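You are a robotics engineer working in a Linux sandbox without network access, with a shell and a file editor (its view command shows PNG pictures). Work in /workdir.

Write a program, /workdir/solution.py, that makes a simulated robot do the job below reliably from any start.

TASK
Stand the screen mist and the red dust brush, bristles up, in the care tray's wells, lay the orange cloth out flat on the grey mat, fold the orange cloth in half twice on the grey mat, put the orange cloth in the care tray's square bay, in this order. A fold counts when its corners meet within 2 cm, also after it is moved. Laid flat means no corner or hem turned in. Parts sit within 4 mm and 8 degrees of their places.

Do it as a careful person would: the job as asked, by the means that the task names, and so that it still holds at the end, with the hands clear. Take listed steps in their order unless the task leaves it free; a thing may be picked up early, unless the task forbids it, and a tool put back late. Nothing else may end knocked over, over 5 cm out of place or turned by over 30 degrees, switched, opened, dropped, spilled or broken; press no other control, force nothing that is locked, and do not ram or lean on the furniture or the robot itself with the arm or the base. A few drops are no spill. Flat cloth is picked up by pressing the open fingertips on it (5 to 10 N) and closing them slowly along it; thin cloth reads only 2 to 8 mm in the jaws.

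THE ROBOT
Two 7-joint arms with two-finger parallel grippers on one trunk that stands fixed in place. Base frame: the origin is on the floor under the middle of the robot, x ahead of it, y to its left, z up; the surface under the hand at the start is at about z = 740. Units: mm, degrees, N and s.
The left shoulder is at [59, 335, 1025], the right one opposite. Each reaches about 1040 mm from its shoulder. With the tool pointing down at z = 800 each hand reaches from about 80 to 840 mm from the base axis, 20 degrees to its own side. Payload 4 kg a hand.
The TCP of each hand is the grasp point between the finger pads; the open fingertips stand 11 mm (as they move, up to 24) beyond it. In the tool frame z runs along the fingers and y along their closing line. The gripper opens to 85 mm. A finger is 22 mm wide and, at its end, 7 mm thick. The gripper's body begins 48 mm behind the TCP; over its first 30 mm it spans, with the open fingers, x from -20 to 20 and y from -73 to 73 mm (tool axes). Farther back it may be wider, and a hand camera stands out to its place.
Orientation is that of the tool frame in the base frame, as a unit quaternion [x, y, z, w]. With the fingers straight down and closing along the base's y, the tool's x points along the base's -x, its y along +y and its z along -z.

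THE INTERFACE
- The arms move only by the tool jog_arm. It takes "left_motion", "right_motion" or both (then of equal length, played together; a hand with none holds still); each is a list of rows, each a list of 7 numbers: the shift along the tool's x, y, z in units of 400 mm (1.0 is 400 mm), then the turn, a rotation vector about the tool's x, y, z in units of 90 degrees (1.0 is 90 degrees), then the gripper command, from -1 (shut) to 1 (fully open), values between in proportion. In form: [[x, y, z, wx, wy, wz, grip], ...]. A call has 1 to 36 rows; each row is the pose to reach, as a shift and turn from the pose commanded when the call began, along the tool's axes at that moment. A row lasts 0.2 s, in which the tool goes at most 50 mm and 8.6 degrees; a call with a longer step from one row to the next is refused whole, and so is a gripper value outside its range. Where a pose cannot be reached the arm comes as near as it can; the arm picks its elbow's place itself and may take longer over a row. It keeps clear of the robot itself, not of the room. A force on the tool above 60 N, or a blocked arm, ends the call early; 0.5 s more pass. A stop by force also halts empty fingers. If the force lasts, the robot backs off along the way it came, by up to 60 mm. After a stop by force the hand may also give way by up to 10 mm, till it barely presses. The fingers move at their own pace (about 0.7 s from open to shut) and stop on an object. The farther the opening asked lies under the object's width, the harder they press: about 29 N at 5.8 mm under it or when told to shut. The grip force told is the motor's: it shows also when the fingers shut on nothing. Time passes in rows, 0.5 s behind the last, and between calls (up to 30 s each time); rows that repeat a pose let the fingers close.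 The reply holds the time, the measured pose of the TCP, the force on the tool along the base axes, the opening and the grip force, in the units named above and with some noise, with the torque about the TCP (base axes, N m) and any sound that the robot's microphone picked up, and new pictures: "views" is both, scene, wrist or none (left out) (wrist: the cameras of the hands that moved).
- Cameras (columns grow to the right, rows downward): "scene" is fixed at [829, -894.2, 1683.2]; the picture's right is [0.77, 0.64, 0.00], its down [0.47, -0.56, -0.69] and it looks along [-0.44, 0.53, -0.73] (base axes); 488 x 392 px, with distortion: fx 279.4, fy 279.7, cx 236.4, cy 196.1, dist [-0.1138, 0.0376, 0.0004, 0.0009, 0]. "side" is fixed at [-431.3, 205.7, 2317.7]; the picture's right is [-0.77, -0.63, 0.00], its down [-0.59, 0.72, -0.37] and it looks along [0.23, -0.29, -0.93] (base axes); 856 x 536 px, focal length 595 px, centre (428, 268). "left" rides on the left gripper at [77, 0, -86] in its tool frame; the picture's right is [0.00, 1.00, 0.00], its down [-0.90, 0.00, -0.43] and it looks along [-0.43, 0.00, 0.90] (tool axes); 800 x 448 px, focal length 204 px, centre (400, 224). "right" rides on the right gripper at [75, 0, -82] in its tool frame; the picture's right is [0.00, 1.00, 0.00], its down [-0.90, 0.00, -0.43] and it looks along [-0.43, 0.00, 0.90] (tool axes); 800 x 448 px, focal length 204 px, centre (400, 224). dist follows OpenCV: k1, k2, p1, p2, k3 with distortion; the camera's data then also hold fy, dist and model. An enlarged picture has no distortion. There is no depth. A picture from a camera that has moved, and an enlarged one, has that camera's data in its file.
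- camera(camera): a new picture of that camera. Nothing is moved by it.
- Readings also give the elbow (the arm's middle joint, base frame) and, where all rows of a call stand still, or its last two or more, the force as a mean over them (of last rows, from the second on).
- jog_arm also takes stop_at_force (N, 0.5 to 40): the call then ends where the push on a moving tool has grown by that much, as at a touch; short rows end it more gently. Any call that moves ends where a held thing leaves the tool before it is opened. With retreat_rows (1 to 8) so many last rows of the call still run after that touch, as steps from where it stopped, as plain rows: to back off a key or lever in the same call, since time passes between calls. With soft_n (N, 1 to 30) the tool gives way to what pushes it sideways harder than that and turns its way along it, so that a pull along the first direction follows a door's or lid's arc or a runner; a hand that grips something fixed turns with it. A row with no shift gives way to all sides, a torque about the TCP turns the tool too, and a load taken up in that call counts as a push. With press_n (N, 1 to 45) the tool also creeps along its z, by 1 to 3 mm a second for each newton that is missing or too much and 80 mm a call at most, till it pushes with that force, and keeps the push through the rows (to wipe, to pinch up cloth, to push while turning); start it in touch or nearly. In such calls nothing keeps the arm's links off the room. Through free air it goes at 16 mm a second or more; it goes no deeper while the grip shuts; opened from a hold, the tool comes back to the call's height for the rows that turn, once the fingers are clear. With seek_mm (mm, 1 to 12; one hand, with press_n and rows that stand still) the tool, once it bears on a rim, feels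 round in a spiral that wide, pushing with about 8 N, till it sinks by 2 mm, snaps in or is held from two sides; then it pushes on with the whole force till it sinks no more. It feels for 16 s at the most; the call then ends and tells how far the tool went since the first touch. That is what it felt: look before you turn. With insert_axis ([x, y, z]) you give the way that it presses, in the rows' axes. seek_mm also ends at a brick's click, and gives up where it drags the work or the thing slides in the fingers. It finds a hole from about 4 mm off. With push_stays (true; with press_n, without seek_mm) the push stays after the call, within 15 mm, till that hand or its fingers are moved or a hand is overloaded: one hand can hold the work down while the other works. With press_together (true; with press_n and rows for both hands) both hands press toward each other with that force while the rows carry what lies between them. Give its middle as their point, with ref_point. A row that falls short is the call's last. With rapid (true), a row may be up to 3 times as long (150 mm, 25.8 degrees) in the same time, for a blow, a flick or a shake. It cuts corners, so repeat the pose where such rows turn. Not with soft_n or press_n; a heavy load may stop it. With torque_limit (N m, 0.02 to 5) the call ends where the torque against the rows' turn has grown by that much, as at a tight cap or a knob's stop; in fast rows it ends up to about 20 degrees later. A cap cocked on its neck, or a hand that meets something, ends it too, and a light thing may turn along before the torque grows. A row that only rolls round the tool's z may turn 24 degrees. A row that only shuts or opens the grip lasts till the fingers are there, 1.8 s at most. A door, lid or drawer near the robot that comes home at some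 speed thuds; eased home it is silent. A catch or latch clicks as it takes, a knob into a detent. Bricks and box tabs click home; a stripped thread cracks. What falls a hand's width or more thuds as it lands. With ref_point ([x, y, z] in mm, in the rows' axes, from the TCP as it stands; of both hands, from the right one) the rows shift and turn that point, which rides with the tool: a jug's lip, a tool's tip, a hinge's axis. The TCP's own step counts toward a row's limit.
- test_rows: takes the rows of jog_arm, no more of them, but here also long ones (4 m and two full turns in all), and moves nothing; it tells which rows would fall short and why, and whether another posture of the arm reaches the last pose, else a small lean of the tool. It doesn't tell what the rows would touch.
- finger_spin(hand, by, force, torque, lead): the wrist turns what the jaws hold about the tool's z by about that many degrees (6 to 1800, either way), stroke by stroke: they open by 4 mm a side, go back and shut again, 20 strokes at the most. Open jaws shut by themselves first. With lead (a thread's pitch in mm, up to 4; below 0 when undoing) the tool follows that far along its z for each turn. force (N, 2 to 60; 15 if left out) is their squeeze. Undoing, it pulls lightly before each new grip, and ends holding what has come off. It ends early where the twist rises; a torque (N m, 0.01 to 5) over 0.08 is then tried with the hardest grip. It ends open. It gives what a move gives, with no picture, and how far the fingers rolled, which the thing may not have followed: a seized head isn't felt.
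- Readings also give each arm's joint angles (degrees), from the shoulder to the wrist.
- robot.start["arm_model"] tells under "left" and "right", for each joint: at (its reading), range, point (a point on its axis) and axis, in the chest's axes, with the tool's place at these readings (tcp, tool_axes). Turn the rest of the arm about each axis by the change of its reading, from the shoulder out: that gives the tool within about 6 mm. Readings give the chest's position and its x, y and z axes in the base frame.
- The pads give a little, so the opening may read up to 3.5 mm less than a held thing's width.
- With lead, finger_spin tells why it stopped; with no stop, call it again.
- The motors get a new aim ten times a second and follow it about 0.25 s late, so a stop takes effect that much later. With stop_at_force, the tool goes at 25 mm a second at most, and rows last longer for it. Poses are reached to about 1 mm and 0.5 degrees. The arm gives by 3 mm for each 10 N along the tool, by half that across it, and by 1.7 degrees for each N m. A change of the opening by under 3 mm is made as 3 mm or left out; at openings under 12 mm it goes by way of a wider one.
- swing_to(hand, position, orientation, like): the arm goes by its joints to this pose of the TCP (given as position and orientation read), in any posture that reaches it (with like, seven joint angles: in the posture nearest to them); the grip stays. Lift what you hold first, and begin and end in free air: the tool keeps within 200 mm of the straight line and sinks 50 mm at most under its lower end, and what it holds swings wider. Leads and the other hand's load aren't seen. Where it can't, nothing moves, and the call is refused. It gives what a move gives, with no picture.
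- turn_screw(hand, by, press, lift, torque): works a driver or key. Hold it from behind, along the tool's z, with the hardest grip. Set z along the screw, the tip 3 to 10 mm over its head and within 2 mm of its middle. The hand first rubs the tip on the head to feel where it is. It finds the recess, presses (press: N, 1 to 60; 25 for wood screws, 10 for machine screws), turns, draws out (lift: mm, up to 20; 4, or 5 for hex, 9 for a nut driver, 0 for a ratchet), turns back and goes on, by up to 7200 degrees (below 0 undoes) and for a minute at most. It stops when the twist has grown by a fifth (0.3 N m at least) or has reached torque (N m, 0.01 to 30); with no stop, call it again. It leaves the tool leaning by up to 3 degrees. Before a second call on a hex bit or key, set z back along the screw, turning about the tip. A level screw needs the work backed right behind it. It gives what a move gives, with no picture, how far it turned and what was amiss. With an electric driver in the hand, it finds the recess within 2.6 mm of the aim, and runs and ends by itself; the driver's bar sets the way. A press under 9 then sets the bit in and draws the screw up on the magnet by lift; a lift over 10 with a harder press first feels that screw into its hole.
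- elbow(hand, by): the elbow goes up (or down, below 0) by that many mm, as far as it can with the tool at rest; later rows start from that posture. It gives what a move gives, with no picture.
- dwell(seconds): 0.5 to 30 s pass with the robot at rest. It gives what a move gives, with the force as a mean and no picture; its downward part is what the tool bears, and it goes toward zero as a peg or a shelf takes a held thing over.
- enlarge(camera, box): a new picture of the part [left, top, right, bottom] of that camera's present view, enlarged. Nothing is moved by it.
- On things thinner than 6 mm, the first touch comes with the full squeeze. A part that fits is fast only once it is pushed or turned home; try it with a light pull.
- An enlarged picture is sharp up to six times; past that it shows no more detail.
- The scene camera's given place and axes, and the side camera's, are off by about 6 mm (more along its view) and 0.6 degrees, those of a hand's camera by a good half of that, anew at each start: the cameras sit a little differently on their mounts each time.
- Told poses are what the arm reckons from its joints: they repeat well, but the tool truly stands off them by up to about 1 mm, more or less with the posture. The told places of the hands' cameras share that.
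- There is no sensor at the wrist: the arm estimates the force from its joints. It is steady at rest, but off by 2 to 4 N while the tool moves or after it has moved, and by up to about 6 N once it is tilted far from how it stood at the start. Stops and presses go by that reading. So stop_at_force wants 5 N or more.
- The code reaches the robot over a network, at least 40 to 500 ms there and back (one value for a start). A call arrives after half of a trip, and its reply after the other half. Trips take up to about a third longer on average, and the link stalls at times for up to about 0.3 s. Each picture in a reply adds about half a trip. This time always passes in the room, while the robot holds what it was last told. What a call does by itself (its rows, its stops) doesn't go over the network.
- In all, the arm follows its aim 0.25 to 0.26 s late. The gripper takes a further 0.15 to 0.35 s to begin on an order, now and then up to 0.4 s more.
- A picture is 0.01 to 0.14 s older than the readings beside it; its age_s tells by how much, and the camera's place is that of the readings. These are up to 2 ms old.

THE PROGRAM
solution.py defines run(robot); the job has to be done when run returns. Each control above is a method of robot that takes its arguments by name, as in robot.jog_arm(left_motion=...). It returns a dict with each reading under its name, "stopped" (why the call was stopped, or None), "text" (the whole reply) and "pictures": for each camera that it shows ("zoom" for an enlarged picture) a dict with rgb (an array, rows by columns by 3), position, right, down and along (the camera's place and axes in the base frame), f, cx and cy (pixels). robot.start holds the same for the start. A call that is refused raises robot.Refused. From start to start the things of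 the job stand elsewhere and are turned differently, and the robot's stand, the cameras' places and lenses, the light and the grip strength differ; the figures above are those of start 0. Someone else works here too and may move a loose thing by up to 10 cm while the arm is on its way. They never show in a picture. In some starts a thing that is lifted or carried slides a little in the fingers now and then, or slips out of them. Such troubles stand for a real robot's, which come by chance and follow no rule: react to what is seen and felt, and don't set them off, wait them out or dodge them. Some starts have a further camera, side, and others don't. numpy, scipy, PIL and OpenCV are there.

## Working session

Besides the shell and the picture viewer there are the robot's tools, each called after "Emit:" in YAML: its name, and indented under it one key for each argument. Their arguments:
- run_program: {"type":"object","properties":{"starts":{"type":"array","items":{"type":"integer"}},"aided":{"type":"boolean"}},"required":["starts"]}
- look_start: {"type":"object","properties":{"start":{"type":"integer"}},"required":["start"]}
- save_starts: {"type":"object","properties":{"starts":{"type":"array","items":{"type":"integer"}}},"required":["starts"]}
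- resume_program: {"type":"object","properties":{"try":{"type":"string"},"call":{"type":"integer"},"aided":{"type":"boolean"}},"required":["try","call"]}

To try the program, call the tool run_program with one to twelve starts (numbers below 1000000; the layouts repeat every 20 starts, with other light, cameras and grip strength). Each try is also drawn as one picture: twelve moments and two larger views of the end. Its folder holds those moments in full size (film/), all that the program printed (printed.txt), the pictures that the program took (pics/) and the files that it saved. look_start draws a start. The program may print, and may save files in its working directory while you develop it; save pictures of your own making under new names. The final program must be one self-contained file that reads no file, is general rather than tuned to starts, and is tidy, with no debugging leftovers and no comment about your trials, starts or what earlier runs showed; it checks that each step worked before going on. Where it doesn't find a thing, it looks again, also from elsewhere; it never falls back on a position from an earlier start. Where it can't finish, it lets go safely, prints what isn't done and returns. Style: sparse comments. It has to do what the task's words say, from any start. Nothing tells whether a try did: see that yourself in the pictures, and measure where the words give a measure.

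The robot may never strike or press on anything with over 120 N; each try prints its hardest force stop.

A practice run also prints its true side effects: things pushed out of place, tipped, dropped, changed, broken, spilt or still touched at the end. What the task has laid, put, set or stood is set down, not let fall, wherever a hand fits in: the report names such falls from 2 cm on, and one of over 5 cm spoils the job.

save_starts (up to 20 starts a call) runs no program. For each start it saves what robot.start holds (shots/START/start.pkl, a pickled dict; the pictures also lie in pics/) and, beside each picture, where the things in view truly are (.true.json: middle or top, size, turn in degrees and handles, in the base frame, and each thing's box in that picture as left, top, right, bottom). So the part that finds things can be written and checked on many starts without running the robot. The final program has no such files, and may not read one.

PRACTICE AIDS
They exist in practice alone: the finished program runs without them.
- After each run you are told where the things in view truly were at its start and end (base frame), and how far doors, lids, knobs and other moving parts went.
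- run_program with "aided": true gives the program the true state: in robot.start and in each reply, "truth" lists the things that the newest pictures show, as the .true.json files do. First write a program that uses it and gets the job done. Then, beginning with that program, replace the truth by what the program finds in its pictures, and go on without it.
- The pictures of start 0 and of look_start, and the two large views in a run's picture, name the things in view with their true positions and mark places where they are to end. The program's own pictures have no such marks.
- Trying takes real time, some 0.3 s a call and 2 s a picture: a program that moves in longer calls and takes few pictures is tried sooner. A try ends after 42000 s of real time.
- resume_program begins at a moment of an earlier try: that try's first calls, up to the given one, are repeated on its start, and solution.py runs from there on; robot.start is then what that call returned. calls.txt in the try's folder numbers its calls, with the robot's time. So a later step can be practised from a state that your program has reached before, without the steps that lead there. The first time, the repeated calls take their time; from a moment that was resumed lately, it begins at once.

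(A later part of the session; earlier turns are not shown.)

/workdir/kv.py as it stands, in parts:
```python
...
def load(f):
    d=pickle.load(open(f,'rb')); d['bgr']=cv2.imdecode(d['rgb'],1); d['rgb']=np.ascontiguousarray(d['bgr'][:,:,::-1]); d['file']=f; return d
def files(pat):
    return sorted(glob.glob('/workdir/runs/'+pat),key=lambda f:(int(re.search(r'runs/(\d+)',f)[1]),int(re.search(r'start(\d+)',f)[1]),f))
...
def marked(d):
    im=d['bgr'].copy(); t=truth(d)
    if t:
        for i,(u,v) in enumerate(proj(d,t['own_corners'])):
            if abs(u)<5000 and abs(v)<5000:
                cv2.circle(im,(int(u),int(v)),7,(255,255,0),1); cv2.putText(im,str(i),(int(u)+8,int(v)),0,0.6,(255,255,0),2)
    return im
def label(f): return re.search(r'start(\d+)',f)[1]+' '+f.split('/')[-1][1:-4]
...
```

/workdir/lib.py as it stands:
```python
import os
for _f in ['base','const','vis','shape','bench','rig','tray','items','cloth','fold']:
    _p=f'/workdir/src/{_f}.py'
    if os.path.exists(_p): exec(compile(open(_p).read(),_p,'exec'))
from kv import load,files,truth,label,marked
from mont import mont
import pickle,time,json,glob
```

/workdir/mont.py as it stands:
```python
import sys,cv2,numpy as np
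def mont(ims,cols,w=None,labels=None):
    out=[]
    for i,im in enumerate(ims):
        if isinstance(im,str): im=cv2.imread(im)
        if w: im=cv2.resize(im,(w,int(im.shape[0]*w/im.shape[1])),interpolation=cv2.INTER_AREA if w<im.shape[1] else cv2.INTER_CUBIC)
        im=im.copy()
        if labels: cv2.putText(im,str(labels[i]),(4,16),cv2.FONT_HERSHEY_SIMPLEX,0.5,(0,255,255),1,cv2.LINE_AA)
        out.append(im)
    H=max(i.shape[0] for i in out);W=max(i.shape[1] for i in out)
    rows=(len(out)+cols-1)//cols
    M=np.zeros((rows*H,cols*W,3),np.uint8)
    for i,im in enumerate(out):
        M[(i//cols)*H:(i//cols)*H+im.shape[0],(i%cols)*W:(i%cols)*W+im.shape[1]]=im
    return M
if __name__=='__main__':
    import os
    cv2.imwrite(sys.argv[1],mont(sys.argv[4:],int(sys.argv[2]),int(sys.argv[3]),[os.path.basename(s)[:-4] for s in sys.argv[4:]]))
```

```bash
cd /workdir && for r in $(ls runs | cut -c1-3 | sort -u); do d=$(ls -d runs/${r}_* | head -1); echo "$r n=$(ls -d runs/${r}_* | wc -l) $(cat runs/${r}_*/log.txt 2>/dev/null | grep -E '^(VAR|EXP|FOLD2|RES)' | cut -c1-70 | head -4 | tr '\n' ';')"; done | tail -42; cat src/exp12.py src/exp13.py src/exp14.py src/exp15.py | cut -c1-190
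```

```text
011 n=12 VAR 56.0 2.0 7 6;VAR 68.0 2.0 10 6;VAR 68.0 7.0 10 6;VAR 56.0 2.0 10 3.5;
012 n=12 VAR 0 5 4 15;FOLD2 [648, -50] -26 [79, 106];VAR 1 7 4 15;VAR 7 7 7 -12;
013 n=1 
014 n=1 
015 n=1 
016 n=1 
017 n=1 
018 n=1 
019 n=1 
020 n=1 FOLD2 [522, -92] -1 [74, 81] 0.26 [[586, -173, 741], [585, -138, 767],;
021 n=1 FOLD2 [525, -109] 0 [76, 85] 0.28 [[591, -192, 741], [526, -100, 743],;
022 n=1 FOLD2 [549, 16] 0 [77, 70] 0.23 [[471, -33, 741], [491, -24, 741], [48;
023 n=1 FOLD2 [577, -54] -16 [74, 62] 0.19 [[526, 24, 741], [528, 11, 743], [5;
024 n=1 FOLD2 [587, 19] 2 [74, 150] 0.48 [[633, 171, 741], [651, 123, 741], [6;
025 n=1 FOLD2 [594, 7] -5 [75, 73] 0.25 [[658, -61, 744], [661, -71, 742], [66;
026 n=1 
027 n=1 
028 n=1 
029 n=1 
030 n=1 
031 n=1 
032 n=1 
033 n=1 
034 n=1 
035 n=1 
036 n=1 FOLD2 [589, 6] 0 [72, 72] 0.22 [[647, -66, 741], [633, -12, 751], [622;
037 n=1 FOLD2 [586, 10] 0 [73, 77] 0.23 [[658, -67, 741], [608, -56, 742], [64;
038 n=1 FOLD2 [590, 7] -1 [73, 72] 0.23 [[657, -67, 741], [613, -21, 756], [62;
039 n=1 FOLD2 [591, 4] -1 [73, 76] 0.24 [[662, -72, 742], [648, -68, 741], [65;
040 n=1 FOLD2 [593, 6] 0 [73, 74] 0.23 [[661, -68, 741], [642, -68, 742], [658;
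041 n=1 
042 n=1 
043 n=12 FOLD2 128 [[622, -50, 742], [621, -69, 741], [677, 31, 741], [701, 31,;
044 n=1 
045 n=1 
046 n=1 
047 n=1 
048 n=1 
049 n=1 
050 n=4 
051 n=6 
052 n=12 

def run(robot):
    g=resumed(robot,Folder); m=g.mat; n=ticket(); log('TICKET',n)
    sq=Frame((528,6),0,(148,148))
    if not g.fold_once(sq,75): return
    s,st=box(g,'FOLD1')

def lay_in(g,ends,tilts,way,hang,roll,floor):
    def pose(h,back,height,share,opening=None):
        tip=at(ends[h]-way*back,floor+height); t=g.lean_to_reach(h,tip+UP*24,rolled(tilts[h],way,roll*share),spare=12)
        return tip-turn_of(t).apply([0,0,tip_length(opening or 0)]),t,opening
    low=6+roll/5
    g.carry({h:[pose(h,hang+10,hang+60,0)] for h in ends},step=30,hold=2)
    g.carry({h:[pose(h,hang+10,hang+20,0),pose(h,hang-5,hang-5,0),pose(h,35,40,0.7),pose(h,15,low+8,1),pose(h,0,low,1)] for h in ends},step=15)
    close_up(g,['right']) if len(ends)>1 else eye(g,'left',130,-20)
    rise=np.sin(np.radians(roll))/2
    g.run({h:[pose(h,-w/2,low+w*rise,1,w) for w in(10,20,30,40)]+[pose(h,-b,low+40*rise+up,1,40) for b,up in((20,0),(35,20),(40,60))] for h in ends},step=12)
    g.grips={}
def top(g,bay):
    g.run({'left':[(at(bay.middle-vec(60,0),g.z+260),(0,0),85)]})
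    g.picture('left',lift_to(Frame(bay.middle,0,(120,120)).corners(),g.z))
def by_point(g,packet,bay,place,out,span,roll,turn,gap=6):
    c=packet.world(packet.half*place); o=toward(packet.angle+out); reach=(c-packet.middle)@o
    k=Pinch.at_hem(c+o*gap,-o,span); k.tilt=vec(packet.angle+out-90,0,0)
    g.go('right',at(packet.middle+vec(-130,-130),g.z+200),(45,35))
    if not g.pinch({'left':k},press=18): return False
    close_up(g,['left'])
    hang=2*reach+gap-span-4
    g.carry({'left':[g.lifted('left',hang+60)]},step=20); eye(g,'left',110,-190)
    way=toward(bay.angle+out+turn); side=(c-packet.middle)@normal(o)
    lay_in(g,{'left':bay.middle+way*(hang-reach)+normal(way)*side},{'left':vec(bay.angle+out-90+turn,0,0)},way,hang,roll,g.z+4)

def by_ends(g,packet,bay,span,roll,gap=6):
    along=packet.axes[0]; P={}
    for h,pitch in(('left',-14),('right',-20)):
        P[h]=Pinch.at_hem(packet.world(-packet.half[0]-gap,SIDE[h]*(packet.half[1]-14)),along,span); P[h].tilt=vec(packet.angle+90*SIDE[h],pitch,0)
    g.run({h:[(at(k.start+packet.axes[1]*SIDE[h]*70,g.z+200),k.tilt)] for h,k in P.items()})
    if not g.pinch(P,press=18): return False
    close_up(g,['right'])
    hang=2*packet.half[0]+gap-span-4
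    g.carry({h:[g.lifted(h,hang+60)] for h in HANDS},step=20)
    L=norm(g.tip('left')-g.tip('right')); way=-bay.axes[0]
    lay_in(g,{h:bay.world(packet.half[0]-hang,SIDE[h]*L/2) for h in HANDS},{h:k.tilt+vec(bay.angle-packet.angle,0,0) for h,k in P.items()},way,hang,roll,g.z+4)
    g.go('right',*g.rest_pose('right'))
def run(robot):
    g=resumed(robot,Folder); m=g.mat; n=ticket(); log('TICKET',n)
    bay=Frame((507,315),0,(95,95)); packet=Frame((594,7),-5,(75,73))
    if n==0: by_point(g,packet,bay,(0.15,1),90,72,30,0)
    else: by_ends(g,packet,bay,72,30)
    top(g,bay); log('SPREAD',spread4(g))

def centre_tip(g,h): return g.pos(h)+g.rot(h).apply([0,0,tip_length(0)])
def run(robot):
    g=resumed(robot,Folder); m=g.mat; n=ticket(); log('TICKET',n)
    g.grips={h:None for h in HANDS}
    out,lean=[(15,0),(15,-8)][n]
    tips={h:centre_tip(g,h) for h in HANDS}; T={h:g.tilt(h)-vec(0,lean,0) for h in HANDS}
    def pose(h,up,share):
        t=g.tilt(h)-vec(0,lean*share,0); p=tips[h]+vec(0,SIDE[h]*out/2*share,up)
        return p-turn_of(t).apply([0,0,tip_length(0)]),t
    g.run({h:[pose(h,8,0.5),pose(h,18,1)] for h in HANDS},step=5,hold=1)
    close_up(g,['right'])
    g.run({h:[(g.pos(h)+UP*115,)] for h in HANDS},step=20,hold=1)
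    close_up(g,['right'])
    length=norm(centre_tip(g,'left')-centre_tip(g,'right'))
    ends={h:m.world(20,SIDE[h]*length/2) for h in HANDS}
    g.lay_down(ends,{h:vec(90*SIDE[h],g.tilt(h)[1],0) for h in HANDS},-m.axes[0],126,(0,20)[n],g.z,85)
    s,st=box(g,'FOLD2'); log('SPREAD',spread4(g))

def top(g,bay):
    g.run({'left':[(at(bay.middle-vec(60,0),g.z+260),(0,0),85)]})
    g.picture('left',lift_to(Frame(bay.middle,0,(120,120)).corners(),g.z))
def stow(g,packet,bay,span,roll,press,shift,gap=6):
    h='left'; c=packet.world(shift,packet.half[1]); o=packet.axes[1]
    k=Pinch.at_hem(c+o*gap,-o,span); k.tilt=vec(packet.angle,0,0)
    g.go('right',at(packet.middle+vec(-130,-130),g.z+200),(45,35))
    if not g.pinch({h:k},press=press): return False
    close_up(g,[h])
    hang=2*packet.half[1]+gap-span-4; way=bay.axes[1]; end=bay.world(shift,hang-packet.half[1]+6); floor=g.z+4
    def pose(back,height,share,opening=None):
        tip=at(end-way*back,floor+height); t=g.lean_to_reach(h,tip+UP*24,rolled(vec(bay.angle,0,0),way,roll*share),spare=12)
        return tip-turn_of(t).apply([0,0,tip_length(opening or 0)]),t,opening
    low=6+roll/5; rim=hang+28
    g.carry({h:[g.lifted(h,hang+14),pose(rim+30,hang+8,0)]},step=20); eye(g,h,110,-190)
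    g.carry({h:[pose(70,hang-12,0.3),pose(45,58,0.7),pose(20,26,1),pose(0,low,1)]},step=15)
    eye(g,h,130,-20)
    rise=np.sin(np.radians(roll))/2
    g.run({h:[pose(-w/2,low+w*rise,1,w) for w in(10,20,30,40)]+[pose(-b,low+40*rise+up,1,40) for b,up in((20,0),(30,25),(35,60))]},step=12)
    g.grips={}
def run(robot):
    g=resumed(robot,Folder); m=g.mat; n=ticket(); log('TICKET',n)
    bay=Frame((507,315),0,(95,95)); packet=Frame((591,4),-1,(73,76))
    stow(g,packet,bay,*[(52,30,10,10),(40,30,14,10)][n])
    top(g,bay); log('SPREAD',spread4(g))
```

```bash
cd /workdir && ls runs/052_start61 | tail -22 | tr '\n' ' '; python3 - <<'E'
from lib import *
fs=files('052_start61/k158*')+files('052_start69/k163*')+files('052_start74/k161*')+files('044_start1/k008*')+files('044_start1/k010*')+files('044_start1/k013*')+files('044_start1/k016*')+files('044_start1/k018*')+files('052_start61/k181*')
out=[]
for f in fs:
    d=load(f); im=marked(d)
    out.append(im[120:420,130:670] if d['f']<220 else im)
cv2.imwrite('tmp/a.png',mont(out,3,640,[label(f) for f in fs]))
E
```

```text
k090_look_l.pkl k091_look_r.pkl k106_look_l.pkl k107_look_r.pkl k113_look_l.pkl k114_look_r.pkl k120_look_l.pkl k121_look_r.pkl k133_look_l.pkl k134_look_r.pkl k147_look_l.pkl k148_look_r.pkl k158_left_behind_r.pkl k164_look_l.pkl k165_look_r.pkl k168_overview_l.pkl k175_left_behind_l.pkl k181_in_bay_l.pkl log.txt pics printed.txt solution.py 
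```

View /workdir/tmp/a.png

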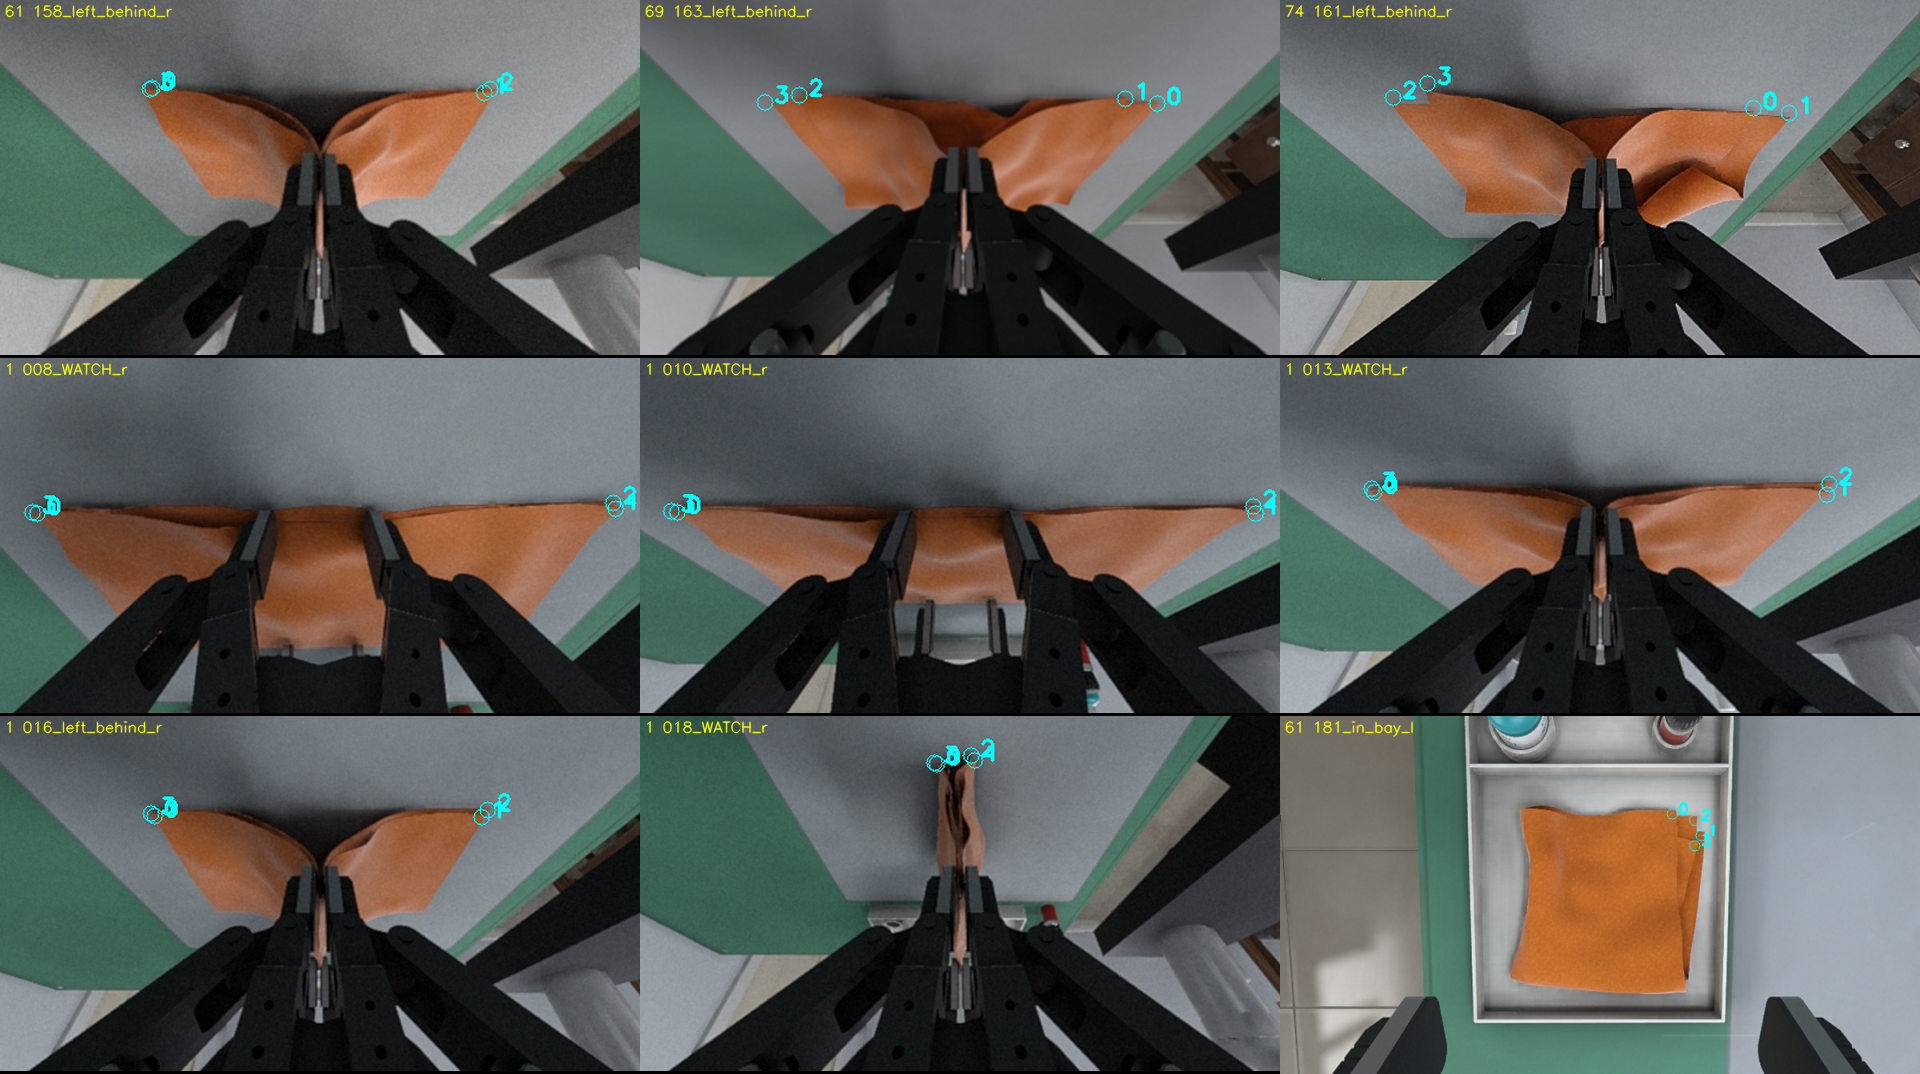

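```bash
cd /workdir; ls; wc -l src/*.py; cat build.sh
```

```text
__pycache__
build.sh
feat.py
kv.py
lib.py
mkresume.py
mock.py
mont.py
pics
runs
shots
solution.py
src
start0
story.py
summ.py
tmp
tv.py
   185 src/base.py
    78 src/bench.py
    44 src/blog.py
   352 src/cloth.py
    17 src/const.py
    50 src/dev.py
    22 src/exp1.py
    16 src/exp10.py
     9 src/exp11.py
     6 src/exp12.py
    44 src/exp13.py
    18 src/exp14.py
    26 src/exp15.py
    23 src/exp16.py
    29 src/exp17.py
    26 src/exp18.py
    23 src/exp19.py
    12 src/exp2.py
    20 src/exp20.py
     9 src/exp21.py
    10 src/exp22.py
    19 src/exp3.py
    17 src/exp4.py
    32 src/exp5.py
    58 src/exp6.py
    65 src/exp7.py
    74 src/exp8.py
    89 src/exp9.py
   194 src/fold.py
     6 src/guard.py
   188 src/items.py
    17 src/resume.py
    89 src/rig.py
   102 src/shape.py
    10 src/t.py
   153 src/tray.py
   135 src/vis.py
    71 src/xlib.py
  2338 total
#!/bin/bash
cd /workdir/src; L=""; for f in base const vis shape bench rig tray items cloth fold; do [ -f $f.py ] && L="$L $f.py"; done
cat $L $(for a in "$@"; do echo $a.py; done) > ../solution.py; python3 -m py_compile ../solution.py; date
```

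```bash
cd /workdir; cat src/base.py src/const.py src/rig.py
```

```text
import cv2
import numpy as np
from scipy import ndimage, optimize
from scipy.spatial.transform import Rotation

HANDS = ("left", "right")
SIDE = {"left": 1.0, "right": -1.0}
UP = np.array([0.0, 0.0, 1.0])


def vec(*a):
    return np.array(a, float)


def norm(v):
    return float(np.linalg.norm(v))


def unit(v):
    return np.asarray(v, float) / max(norm(v), 1e-9)


def at(xy, z):
    return vec(xy[0], xy[1], z)


def heading(v):
    return float(np.degrees(np.arctan2(v[1], v[0])))


def toward(angle):
    return vec(np.cos(np.radians(angle)), np.sin(np.radians(angle)))


def wrap(angle, period=360.0):
    return (angle + period / 2) % period - period / 2


def turn_of(tilt):
    """Tool rotation for (yaw, pitch, roll); all zero is fingers down with the camera on the far side."""
    yaw, pitch, roll = (tuple(tilt) + (0.0, 0.0))[:3]
    return Rotation.from_euler("ZXY", [yaw, roll, -pitch], degrees=True) * Rotation.from_euler("x", np.pi)


def tilt_of(rotation):
    yaw, roll, pitch = (rotation * Rotation.from_euler("x", np.pi)).as_euler("ZXY", degrees=True)
    return vec(yaw, -pitch, roll)


def tip_length(opening):
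    """How far the fingertips stand beyond the TCP."""
    return np.sqrt(57 ** 2 - (opening / 2 - 6) ** 2) - 33


def to_tip(tilt, opening=0.0):
    """From the TCP to the lowest edge of the fingertips."""
    x, _, z = turn_of(tilt).as_matrix().T
    return z * tip_length(opening) - x * 11 * np.clip(x[2] * 10, -1, 1)


class Arm:
    """Kinematics of one arm, from the model that the robot gives."""

    def __init__(self, start, hand):
        model = start["arm_model"][hand]
        chest, axes = np.array(start["chest position"]), np.array(start["chest axes"])
        self.zero = np.array(model["at"])
        self.range = np.array(model["range"])
        self.points = np.array(model["point"]) @ axes + chest
        self.axes = np.array(model["axis"]) @ axes
        self.tcp = np.array(model["tcp"]) @ axes + chest
        self.tool = (np.array(model["tool_axes"]) @ axes).T
        self.shoulder = self.points[1]
        self.length = norm(self.points[3] - self.points[1]) + norm(self.points[5] - self.points[3])
        self.hand_length = norm(self.tcp - self.points[5])
        self.home = vec(0, 25, 0, 90, 0, 65, 0)

    def forward(self, joints):
        p, tool = self.tcp, self.tool
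        turns = Rotation.from_rotvec(self.axes * (joints - self.zero)[:, None], degrees=True).as_matrix()
        for point, turn in zip(self.points[::-1], turns[::-1]):
            p, tool = point + turn @ (p - point), turn @ tool
        return p, tool

    def posture(self, p, tilt):
        """Joint angles near the home posture for a pose, and the miss in mm."""
        goal = turn_of(tilt).as_matrix()

        def miss(q):
            tcp, tool = self.forward(q)
            return np.r_[tcp - p, 200 * (tool - goal).ravel(), 0.02 * (q - self.home)]

        fit = optimize.least_squares(miss, self.home, bounds=(self.range[:, 0] + 2, self.range[:, 1] - 2), max_nfev=40)
        return fit.x, norm(fit.fun[:12])

    def slack(self, p, tilt):
        """How much farther the arm could stretch at this pose."""
        return self.length - norm(p - turn_of(tilt).apply([0, 0, self.hand_length]) - self.shoulder)


class Rig:
    """Moves the hands to poses in the base frame and keeps the newest readings."""

    def __init__(self, robot):
        self.robot = robot
        self.now = dict(robot.start)
        self.arms = {h: Arm(robot.start, h) for h in HANDS}
        self.opening = {h: 0.0 if self.now[h + "_grip_force"] > 5 else min(85.0, self.width(h)) for h in HANDS}

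    def call(self, name, **kw):
        reply = getattr(self.robot, name)(**kw)
        self.now.update(reply)
        return reply

    def pos(self, h):
        return np.array(self.now[h + "_position"], float)

    def rot(self, h):
        return Rotation.from_quat(self.now[h + "_orientation"])

    def tilt(self, h):
        yaw, pitch, roll = tilt_of(self.rot(h))
        return vec(wrap(yaw + 45 * SIDE[h]) - 45 * SIDE[h], pitch, roll)

    def width(self, h):
        return self.now[h + "_grip_width"]

    def force(self, h):
        return np.array(self.now[h + "_contact_force"], float)

    def swing(self, h, p, tilt):
        joints, _ = self.arms[h].posture(p, tilt)
        try:
            self.call("swing_to", hand=h, position=p.tolist(), orientation=turn_of(tilt).as_quat().tolist(),
                      like=joints.tolist())
        except self.robot.Refused:
            return False
        return norm(self.pos(h) - p) < 20

    def plan(self, paths, step, turn):
        """Cuts paths of (position, tilt, opening) into rows that the hands play together; None keeps a value."""
        last = {h: (self.pos(h), self.tilt(h), self.opening[h]) for h in paths}
        out = {h: [] for h in paths}
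        for i in range(max(len(path) for path in paths.values())):
            goal, count = {}, 1
            for h, path in paths.items():
                p, tilt, w = (tuple(path[min(i, len(path) - 1)]) + (None, None))[:3]
                p = last[h][0] if p is None else p
                tilt = last[h][1] if tilt is None else np.r_[tilt, 0, 0][:3]
                goal[h] = (p, tilt, last[h][2] if w is None else w)
                change = np.abs(tilt - last[h][1])
                count = max(count, norm(p - last[h][0]) / step, (np.hypot(*change[:2]) + change[2]) / turn)
            shares = np.linspace(0, 1, int(np.ceil(count)) + 1)[1:]
            for h in paths:
                (p0, t0, _), (p1, t1, w) = last[h], goal[h]
                out[h] += [(p0 + (p1 - p0) * s, t0 + (t1 - t0) * s, w) for s in shares]
            last = goal
        return out

    def run(self, paths, step=48.0, turn=8.2, hold=0, **kw):
        """Plays the paths; tells whether every hand got to the end of its own."""
        plan = {h: rows + rows[-1:] * hold for h, rows in self.plan(paths, step, turn).items()}
        for i in range(0, len(next(iter(plan.values()))), 36):
            motions = {}
            for h, rows in plan.items():
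                p0, back = self.pos(h), self.rot(h).inv()
                motions[h + "_motion"] = [np.r_[back.apply(p - p0) / 400,
                                                (back * turn_of(tilt)).as_rotvec(degrees=True) / 90,
                                                np.clip(w / 42.5 - 1, -1, 1)].tolist()
                                          for p, tilt, w in rows[i:i + 36]]
            try:
                reply = self.call("jog_arm", **motions, **kw)
            except self.robot.Refused:
                return False
            arrived = not reply["stopped"]
            for h, rows in plan.items():
                p, tilt, self.opening[h] = rows[i:i + 36][-1]
                off = np.degrees((self.rot(h).inv() * turn_of(tilt)).magnitude())
                arrived &= "press_n" in kw or (norm(self.pos(h) - p) < 8 and off < 4)
            if not arrived:
                return False
        return True

    def go(self, h, p=None, tilt=None, w=None, **kw):
        return self.run({h: [(p, tilt, w)]}, **kw)


BENCH_Z = 740.0
MAT_HALF = vec(190, 200)
TRAY_HALF = vec(131, 100)
RIM, FLOOR, DIVIDER, BAY = 30.0, 4.0, 68.0, -31.0
CLOTH = 298.0
SPANS = (51.0, 66.0, 80.0)
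ROUNDS, ATTEMPTS = 24, 5


class GiveUp(Exception):
    pass


class Slipped(Exception):
    pass


class Eyes(Rig):
    """The rig with its hand cameras, calibrated on the mat."""

    def __init__(self, robot):
        super().__init__(robot)
        self.fixes = {h: np.zeros(6) for h in HANDS}
        self.z = BENCH_Z
        self.mat = self.tray = None

    def raw_picture(self, h):
        return self.call("camera", camera=h)["pictures"][h]

    def picture(self, h, points=None):
        """A picture of the hand's camera, enlarged to the points if there are any."""
        if points is None:
            return remounted(self.raw_picture(h), self.fixes[h])
        first = self.robot.start["pictures"][h]
        carry = self.rot(h) * Rotation.from_quat(self.robot.start[h + "_orientation"]).inv()
        camera = dict(first, **{k: carry.apply(np.array(first[k])) for k in ("right", "down", "along")})
        camera["position"] = self.pos(h) + carry.apply(first["position"] - self.robot.start[h + "_position"])
        uv, size = project(camera, points), np.array(first["rgb"].shape[1::-1])
        low = np.clip(uv.min(0), 0, size - 40)
        box = np.r_[low, np.clip(uv.max(0), low + 40, size)].astype(int).tolist()
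        return remounted(self.call("enlarge", camera=h, box=box)["pictures"]["zoom"], self.fixes[h])

    def rest_pose(self, h):
        return vec(470, 260 * SIDE[h], 1070), (0, 12)

    def lean_to_reach(self, h, p, tilt, spare=18.0):
        """The tilt, leaned away from the shoulder just enough to reach p without folding the wrist too far."""
        arm = self.arms[h]
        away = toward(heading(p - arm.shoulder))
        for extra in np.arange(0, 75, 2.0):
            turn = Rotation.from_rotvec(at((away[1], -away[0]), 0) * extra, degrees=True) * turn_of(tilt)
            fingers = turn.apply([0, 0, 1])
            wrist = p - fingers * arm.hand_length - arm.shoulder
            rise = np.degrees(np.arcsin(wrist[2] / norm(wrist)))
            bend = np.degrees(np.arccos(min(1.0, norm(wrist) / arm.length))) * 1.15
            lean = np.degrees(np.arctan2(fingers[:2] @ away, -fingers[2]))
            if arm.length - norm(wrist) > spare and rise - bend - lean < 15:
                break
        leaned = tilt_of(turn)
        leaned[0] = tilt[0] + wrap(leaned[0] - tilt[0])
        return leaned

    def reachable(self, h, p, yaw, pitch=0.0, spare=18.0):
        return self.lean_to_reach(h, p, (yaw, pitch, 0), spare)

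    def level_tilt(self, h, places, yaw, height=50):
        """Both fingertips level, and the hand pitched as far as it needs to reach the places; None if it can't."""
        for pitch in np.arange(0, 41, 2.0):
            if all(self.arms[h].slack(at(p, self.z + height) - to_tip((yaw, pitch)), (yaw, pitch)) > 9 for p in places):
                return vec(yaw, pitch, 0)
        return None

    def rise(self, hands, height=120):
        paths = {}
        for h in hands:
            p = at(self.pos(h), max(self.pos(h)[2], self.z + height))
            paths[h] = [(p, self.lean_to_reach(h, p, self.tilt(h)))]
        self.run(paths)

    def survey(self):
        """Brings both arms to their working posture, finds the mat and calibrates the cameras on it."""
        for h in HANDS:
            p, tilt = self.rest_pose(h)
            if not self.swing(h, p, tilt):
                self.go(h, p, self.tilt(h))
                self.swing(h, p + vec(40, 60 * SIDE[h], 40), tilt)
        views = []
        for shift in (vec(0, 0, 0), vec(130, 0, 30), vec(30, 200, 60), vec(30, -200, 60)):
            self.run({h: [(self.rest_pose(h)[0] + shift, (0, 12), 85)] for h in HANDS})
            views += [(h, self.raw_picture(h)) for h in HANDS]
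            self.mat = find_mat([pic for _, pic in views], self.z)
            if self.mat:
                break
        else:
            raise GiveUp("the grey mat was not found")
        for back, out, height, yaw, pitch in ((40, 200, 210, -70, 5), (90, 190, 190, 0, 35), (90, 150, 240, 60, 0)):
            paths = {}
            for h in HANDS:
                p = at(self.mat.world(-back, out * SIDE[h]), self.z + height)
                p[0] = max(p[0], 420 + 2 * pitch)
                paths[h] = [(p, self.reachable(h, p, yaw * SIDE[h], pitch))]
            self.run(paths, hold=1)
            views += [(h, self.raw_picture(h)) for h in HANDS]
        self.mat, self.z, self.fixes = fit_mounts(views, self.mat, self.z)
```

```bash
cd /workdir; cat src/fold.py
```

```text
def rolled(tilt, way, angle):
    """The tilt with the wrist swung toward way, about the fingertips."""
    turned = tilt_of(Rotation.from_rotvec(at(normal(way), 0) * angle, degrees=True) * turn_of(tilt))
    turned[0] = tilt[0] + wrap(turned[0] - tilt[0])
    return turned


class Folder(Cloth):
    """Folds the cloth by lifting it along its middle line, and puts it away."""

    def ridge_pose(self, h, xy, z, tilt, way, roll=0.0, opening=None):
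        """The fingertips over xy and clear of z; for more reach the hand rolls about the ridge that it holds."""
        side = np.sign(way @ (self.arms[h].shoulder[:2] - xy))
        for extra in np.arange(0, 46, 3.0):
            leaned = rolled(tilt, way, roll + side * extra)
            x, y, fingers = turn_of(leaned).as_matrix().T
            p = at(xy, z + 11 * abs(x[2]) + ((opening or 0) / 2 + 7) * abs(y[2])) - fingers * tip_length(opening or 0)
            if self.arms[h].slack(p, leaned) > 12:
                return p, leaned, opening
        p = at(xy, z + 8) - turn_of(tilt).apply([0, 0, tip_length(opening or 0)])
        return p, self.lean_to_reach(h, p, tilt), opening

    def lay_down(self, ends, tilts, way, course, floor, low, roll=0.0):
        """Trails the cloth along the course (way to go, height, share of the roll), then slips the fingers off it."""
        def pose(h, back, height, share, opening=None):
            return self.ridge_pose(h, ends[h] - way * back, floor + height, tilts[h], way, roll * share, opening)

        self.carry({h: [pose(h, *course[0])] for h in ends}, step=25, hold=1)
        self.carry({h: [pose(h, *point) for point in course[1:] + [(0, low, 1)]] for h in ends}, step=20)
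        wide = 40 if roll else 50
        paths = {h: [pose(h, -w / 2, low, 1, w) for w in range(10, wide + 1, 10)]
                 + [pose(h, -wide / 2 - on, low + up, 1, wide) for on, up in ((0, 0), (15, 20), (25, 55))] for h in ends}
        if not self.run(paths, step=12):
            self.run({h: [(self.pos(h) + UP * 5, None, wide)] for h in ends}, hold=3)
            self.rise(ends)
        self.grips = {}

    def lay_ridge(self, middle, way, hang, drag, spread, low):
        """Lifts the ridge that the hands hold, and lays it down along way with its middle at that place."""
        tips = {h: (self.pos(h) + self.rot(h).apply([0, 0, tip_length(0)]))[:2] for h in HANDS}
        ridge = tips["left"] - tips["right"]
        half = normal(way) * np.sign(normal(way) @ ridge) * (norm(ridge) + spread) / 2
        tilts = {h: k.tilt + vec(wrap(heading(half) - heading(ridge)), 0, 0) for h, k in self.grips.items()}
        wider = {h: tips[h] + unit(ridge) * SIDE[h] * spread / 2 for h in HANDS}
        self.carry({h: [self.ridge_pose(h, wider[h], self.z + hang + 5, self.grips[h].tilt, way)] for h in HANDS}, step=20)
        course = [(hang + 35 + drag, hang + 28, 0), (hang + 25 + drag, hang + 3, 0), (hang - 20 + 0.7 * drag, hang - 32, 0),
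                  (50 + 0.6 * drag, 48, 0), (20, 13 + low, 0)]
        self.lay_down({h: middle + half * SIDE[h] for h in HANDS}, tilts, way, course, self.z, low)

    def fold_once(self, square, span):
        """Lifts the cloth by the middles of its far and near hems and lays it down to the left."""
        pinches = {}
        for h in HANDS:
            place = square.world(SIDE[h] * (square.half[0] - 13), 0)
            tilt = self.level_tilt(h, [place], square.angle, 150)
            if tilt is None:
                return False
            pinches[h] = Pinch(place + to_tip(tilt)[:2] - turn_of(tilt).apply([0, 0, tip_length(0)])[:2], square.axes[1], span, tilt=tilt)
        self.run({h: [(at(k.start, self.z + 170), self.lean_to_reach(h, at(k.start, self.z + 170), k.tilt))] for h, k in pinches.items()})
        if not self.pinch(pinches):
            return False
        self.lay_ridge(self.mat.world(self.centre(), 60), self.mat.axes[1], square.half[1] - span / 2, 45, 1, 7)
        return True

    def bare_lower_layer(self, pinches, slide):
        """A flat fingertip draws the upper layer back from the open edge, then rocks onto the lower one."""
        def heel(h, pitch):
            return turn_of((pinches[h].tilt[0], pitch)).apply([11, 0, tip_length(pinches[h].span)])

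        first = {"left": -25.0, "right": -6.0}
        inward = unit(pinches["left"].start - pinches["right"].start)
        shifts = {"left": inward * 0, "right": inward * slide}
        if not self.touch_down({h: k.start - shifts[h] for h, k in pinches.items()},
                               {h: vec(k.tilt[0], first[h], 0) for h, k in pinches.items()}, {h: k.span for h, k in pinches.items()}):
            return False
        self.run({h: [(None,)] * 5 + [(self.pos(h) + at(shifts[h], 0),)] for h in HANDS}, step=3, press_n=7)
        self.run({h: [(self.pos(h) + heel(h, first[h]) - heel(h, k.tilt[1]), k.tilt)] for h, k in pinches.items()},
                 turn=3, hold=2, press_n=9)
        return True

    def fold_again(self, strip, span, depth):
        """Lifts the doubled cloth across its middle and lays it down toward the robot."""
        along, across = strip.axes
        edge = strip.world(0, -strip.half[1])
        pinches = {"left": Pinch(strip.world(0, strip.half[1] - 5), along, span, tilt=vec(strip.angle + 90, -14, 0)),
                   "right": Pinch(edge + across * depth, along, span, tilt=vec(strip.angle - 90, -20, 0))}
        self.run({h: [(at(k.start + across * SIDE[h] * 70, self.z + 200), k.tilt)] for h, k in pinches.items()})
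        if not (self.bare_lower_layer(pinches, depth + 10) and self.gather(pinches)):
            return False
        self.stretch(norm(self.tip("left") - self.tip("right")) + 16)
        self.carry({h: [(self.pos(h) + UP * 35 - at(across, 0) * SIDE[h],)] for h in HANDS}, step=15)
        if self.left_behind("right", Frame(edge + across * 14, strip.angle, (6, 6))) > 0.5:
            self.unpinch(HANDS)
            return False
        middle = self.mat.world(np.clip(520 - self.mat.middle[0], -130, 0), 0)
        self.lay_ridge(middle, -self.mat.axes[0], strip.half[0] - span / 2, 85, 0, 13)
        return True

    def left_behind(self, h, patch):
        """The share of this patch of the mat that cloth still covers."""
        points = patch.world(np.mgrid[-1:1:7j, -1:1:7j].reshape(2, -1).T * patch.half)
        pic = self.picture(h)
        return np.nanmean(sample(pic, orange(pic["rgb"]) * 1.0, lift_to(points, self.z + 1)))

    def stow(self, packet, bay, span, lean):
        """Scoops the folded cloth up by its creased side and trails it over the tray's rim into the bay."""
        edge, out = packet.world(10, packet.half[1]), packet.axes[1]
        pinch = Pinch.at_hem(edge + out * 6, -out, span)
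        tilt = self.level_tilt("left", [pinch.start, pinch.end], packet.angle)
        pinch.tilt = rolled(tilt, out, lean)
        self.go("right", *self.rest_pose("right"))
        if not self.pinch({"left": pinch}, press=11):
            return False
        if self.left_behind("left", Frame(edge + vec(22, -11) @ packet.axes, packet.angle, (8, 5))) > 0.5:
            self.unpinch(["left"])
            return False
        hang = 2 * packet.half[1] + 2 - span
        self.carry({"left": [self.lifted("left", hang + 14)]}, step=20)
        course = [(hang + 58, hang + 8, 0), (70, hang - 13, 0.3), (45, 56, 0.7), (20, 23, 1)]
        self.lay_down({"left": bay.world(10, hang - packet.half[1] + 6)}, {"left": vec(bay.angle, tilt[1], 0)}, bay.axes[1],
                      course, self.z + FLOOR, 9, 30)
        return True

    def folded(self, length, width, slack):
        """The rectangle that the cloth covers, if it has that size and full corners."""
        frame, gap = self.look().box(self.mat.angle)
        off = 2 * frame.half - (length, width)
        log('CHECK', off.round(1), round(gap, 1), 'pairs', pairs2(self), 'spread', spread4(self))
        return frame if off.max() < slack and off.min() > -22 and gap < 19 and abs(frame.angle - self.mat.angle) < 20 else None

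    def fold_twice(self, attempt):
        """Lays the cloth flat and folds it twice; tells the square that it then covers, None if that went wrong."""
        if not self.fold_once(self.spread(), (46, 76)[attempt % 2]):
            return None
        for span, depth in ((46, 5), (46, 9), (76, 5)):
            strip = self.folded(CLOTH, CLOTH / 2, 9)
            if not strip:
                return None
            if self.fold_again(strip, span, depth):
                return self.folded(CLOTH / 2, CLOTH / 2, 11)
        return None

    def in_bay(self):
        """Whether the cloth lies in the bay, still folded."""
        bay = self.tray.world(BAY, 0)
        p = at(bay - vec(30, 0), self.z + 260)
        self.go("left", p, self.reachable("left", p, 0, 20), 85, hold=1)
        sight = Sight([self.picture("left", lift_to(Frame(bay, 0, (150, 190)).corners(), self.z))],
                      Chart(bay, vec(190, 190), self.z + FLOOR + 5))
        frame, gap = sight.box(self.tray.angle)
        log('BAY', (2 * frame.half - CLOTH / 2).round(1), round(gap, 1), ints(frame.middle - bay), 'spread', spread4(self),
            ints(corners_now(self) - at(bay, 744)))
        return sight, 2 * frame.half.max() < CLOTH / 2 + 14 and Frame(bay, self.tray.angle, (98, 98)).outside(sight.line).max() < 0

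    def fetch(self, sight):
        """Takes the cloth out of the tray and trails it back onto the mat."""
        for span in SPANS:
            pinch = Pinch(self.tray.world(BAY, 0), self.tray.axes[1], span)
            pinch.tilt = self.level_tilt("left", [pinch.start], self.tray.angle)
            if self.pinch({"left": pinch}):
                lane = np.clip(600 - self.mat.middle[0], -100, -20)
                self.carry({"left": [self.lifted("left", 300)]
                            + [self.tip_pose("left", lane, v, z, 0) for v, z in ((130, 300), (90, 200), (-70, 40), (-110, 14))]}, step=30)
                self.let_go(["left"])
                return
        raise GiveUp("the cloth is not folded in the bay")

    def put_away(self, packet):
        """Tells whether the folded cloth got into the bay as it should."""
        self.see_tray()
        bay = Frame(self.tray.world(BAY, 0), self.mat.angle + wrap(self.tray.angle - self.mat.angle, 90))
        for span in (52, 66, 52):
            packet = self.folded(CLOTH / 2, CLOTH / 2, 11) if span != 52 or packet is None else packet
            if packet is None:
                return False
            if self.stow(packet, bay, span, 3):
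                sight, done = self.in_bay()
                if not done:
                    self.fetch(sight)
                return done
            packet = None
        return False

    def fold_and_stow(self):
        for attempt in range(ATTEMPTS):
            try:
                packet = self.fold_twice(attempt)
                if packet and self.put_away(packet):
                    return
            except Slipped:
                self.recover()
        raise GiveUp("the cloth is not folded in the bay")
```

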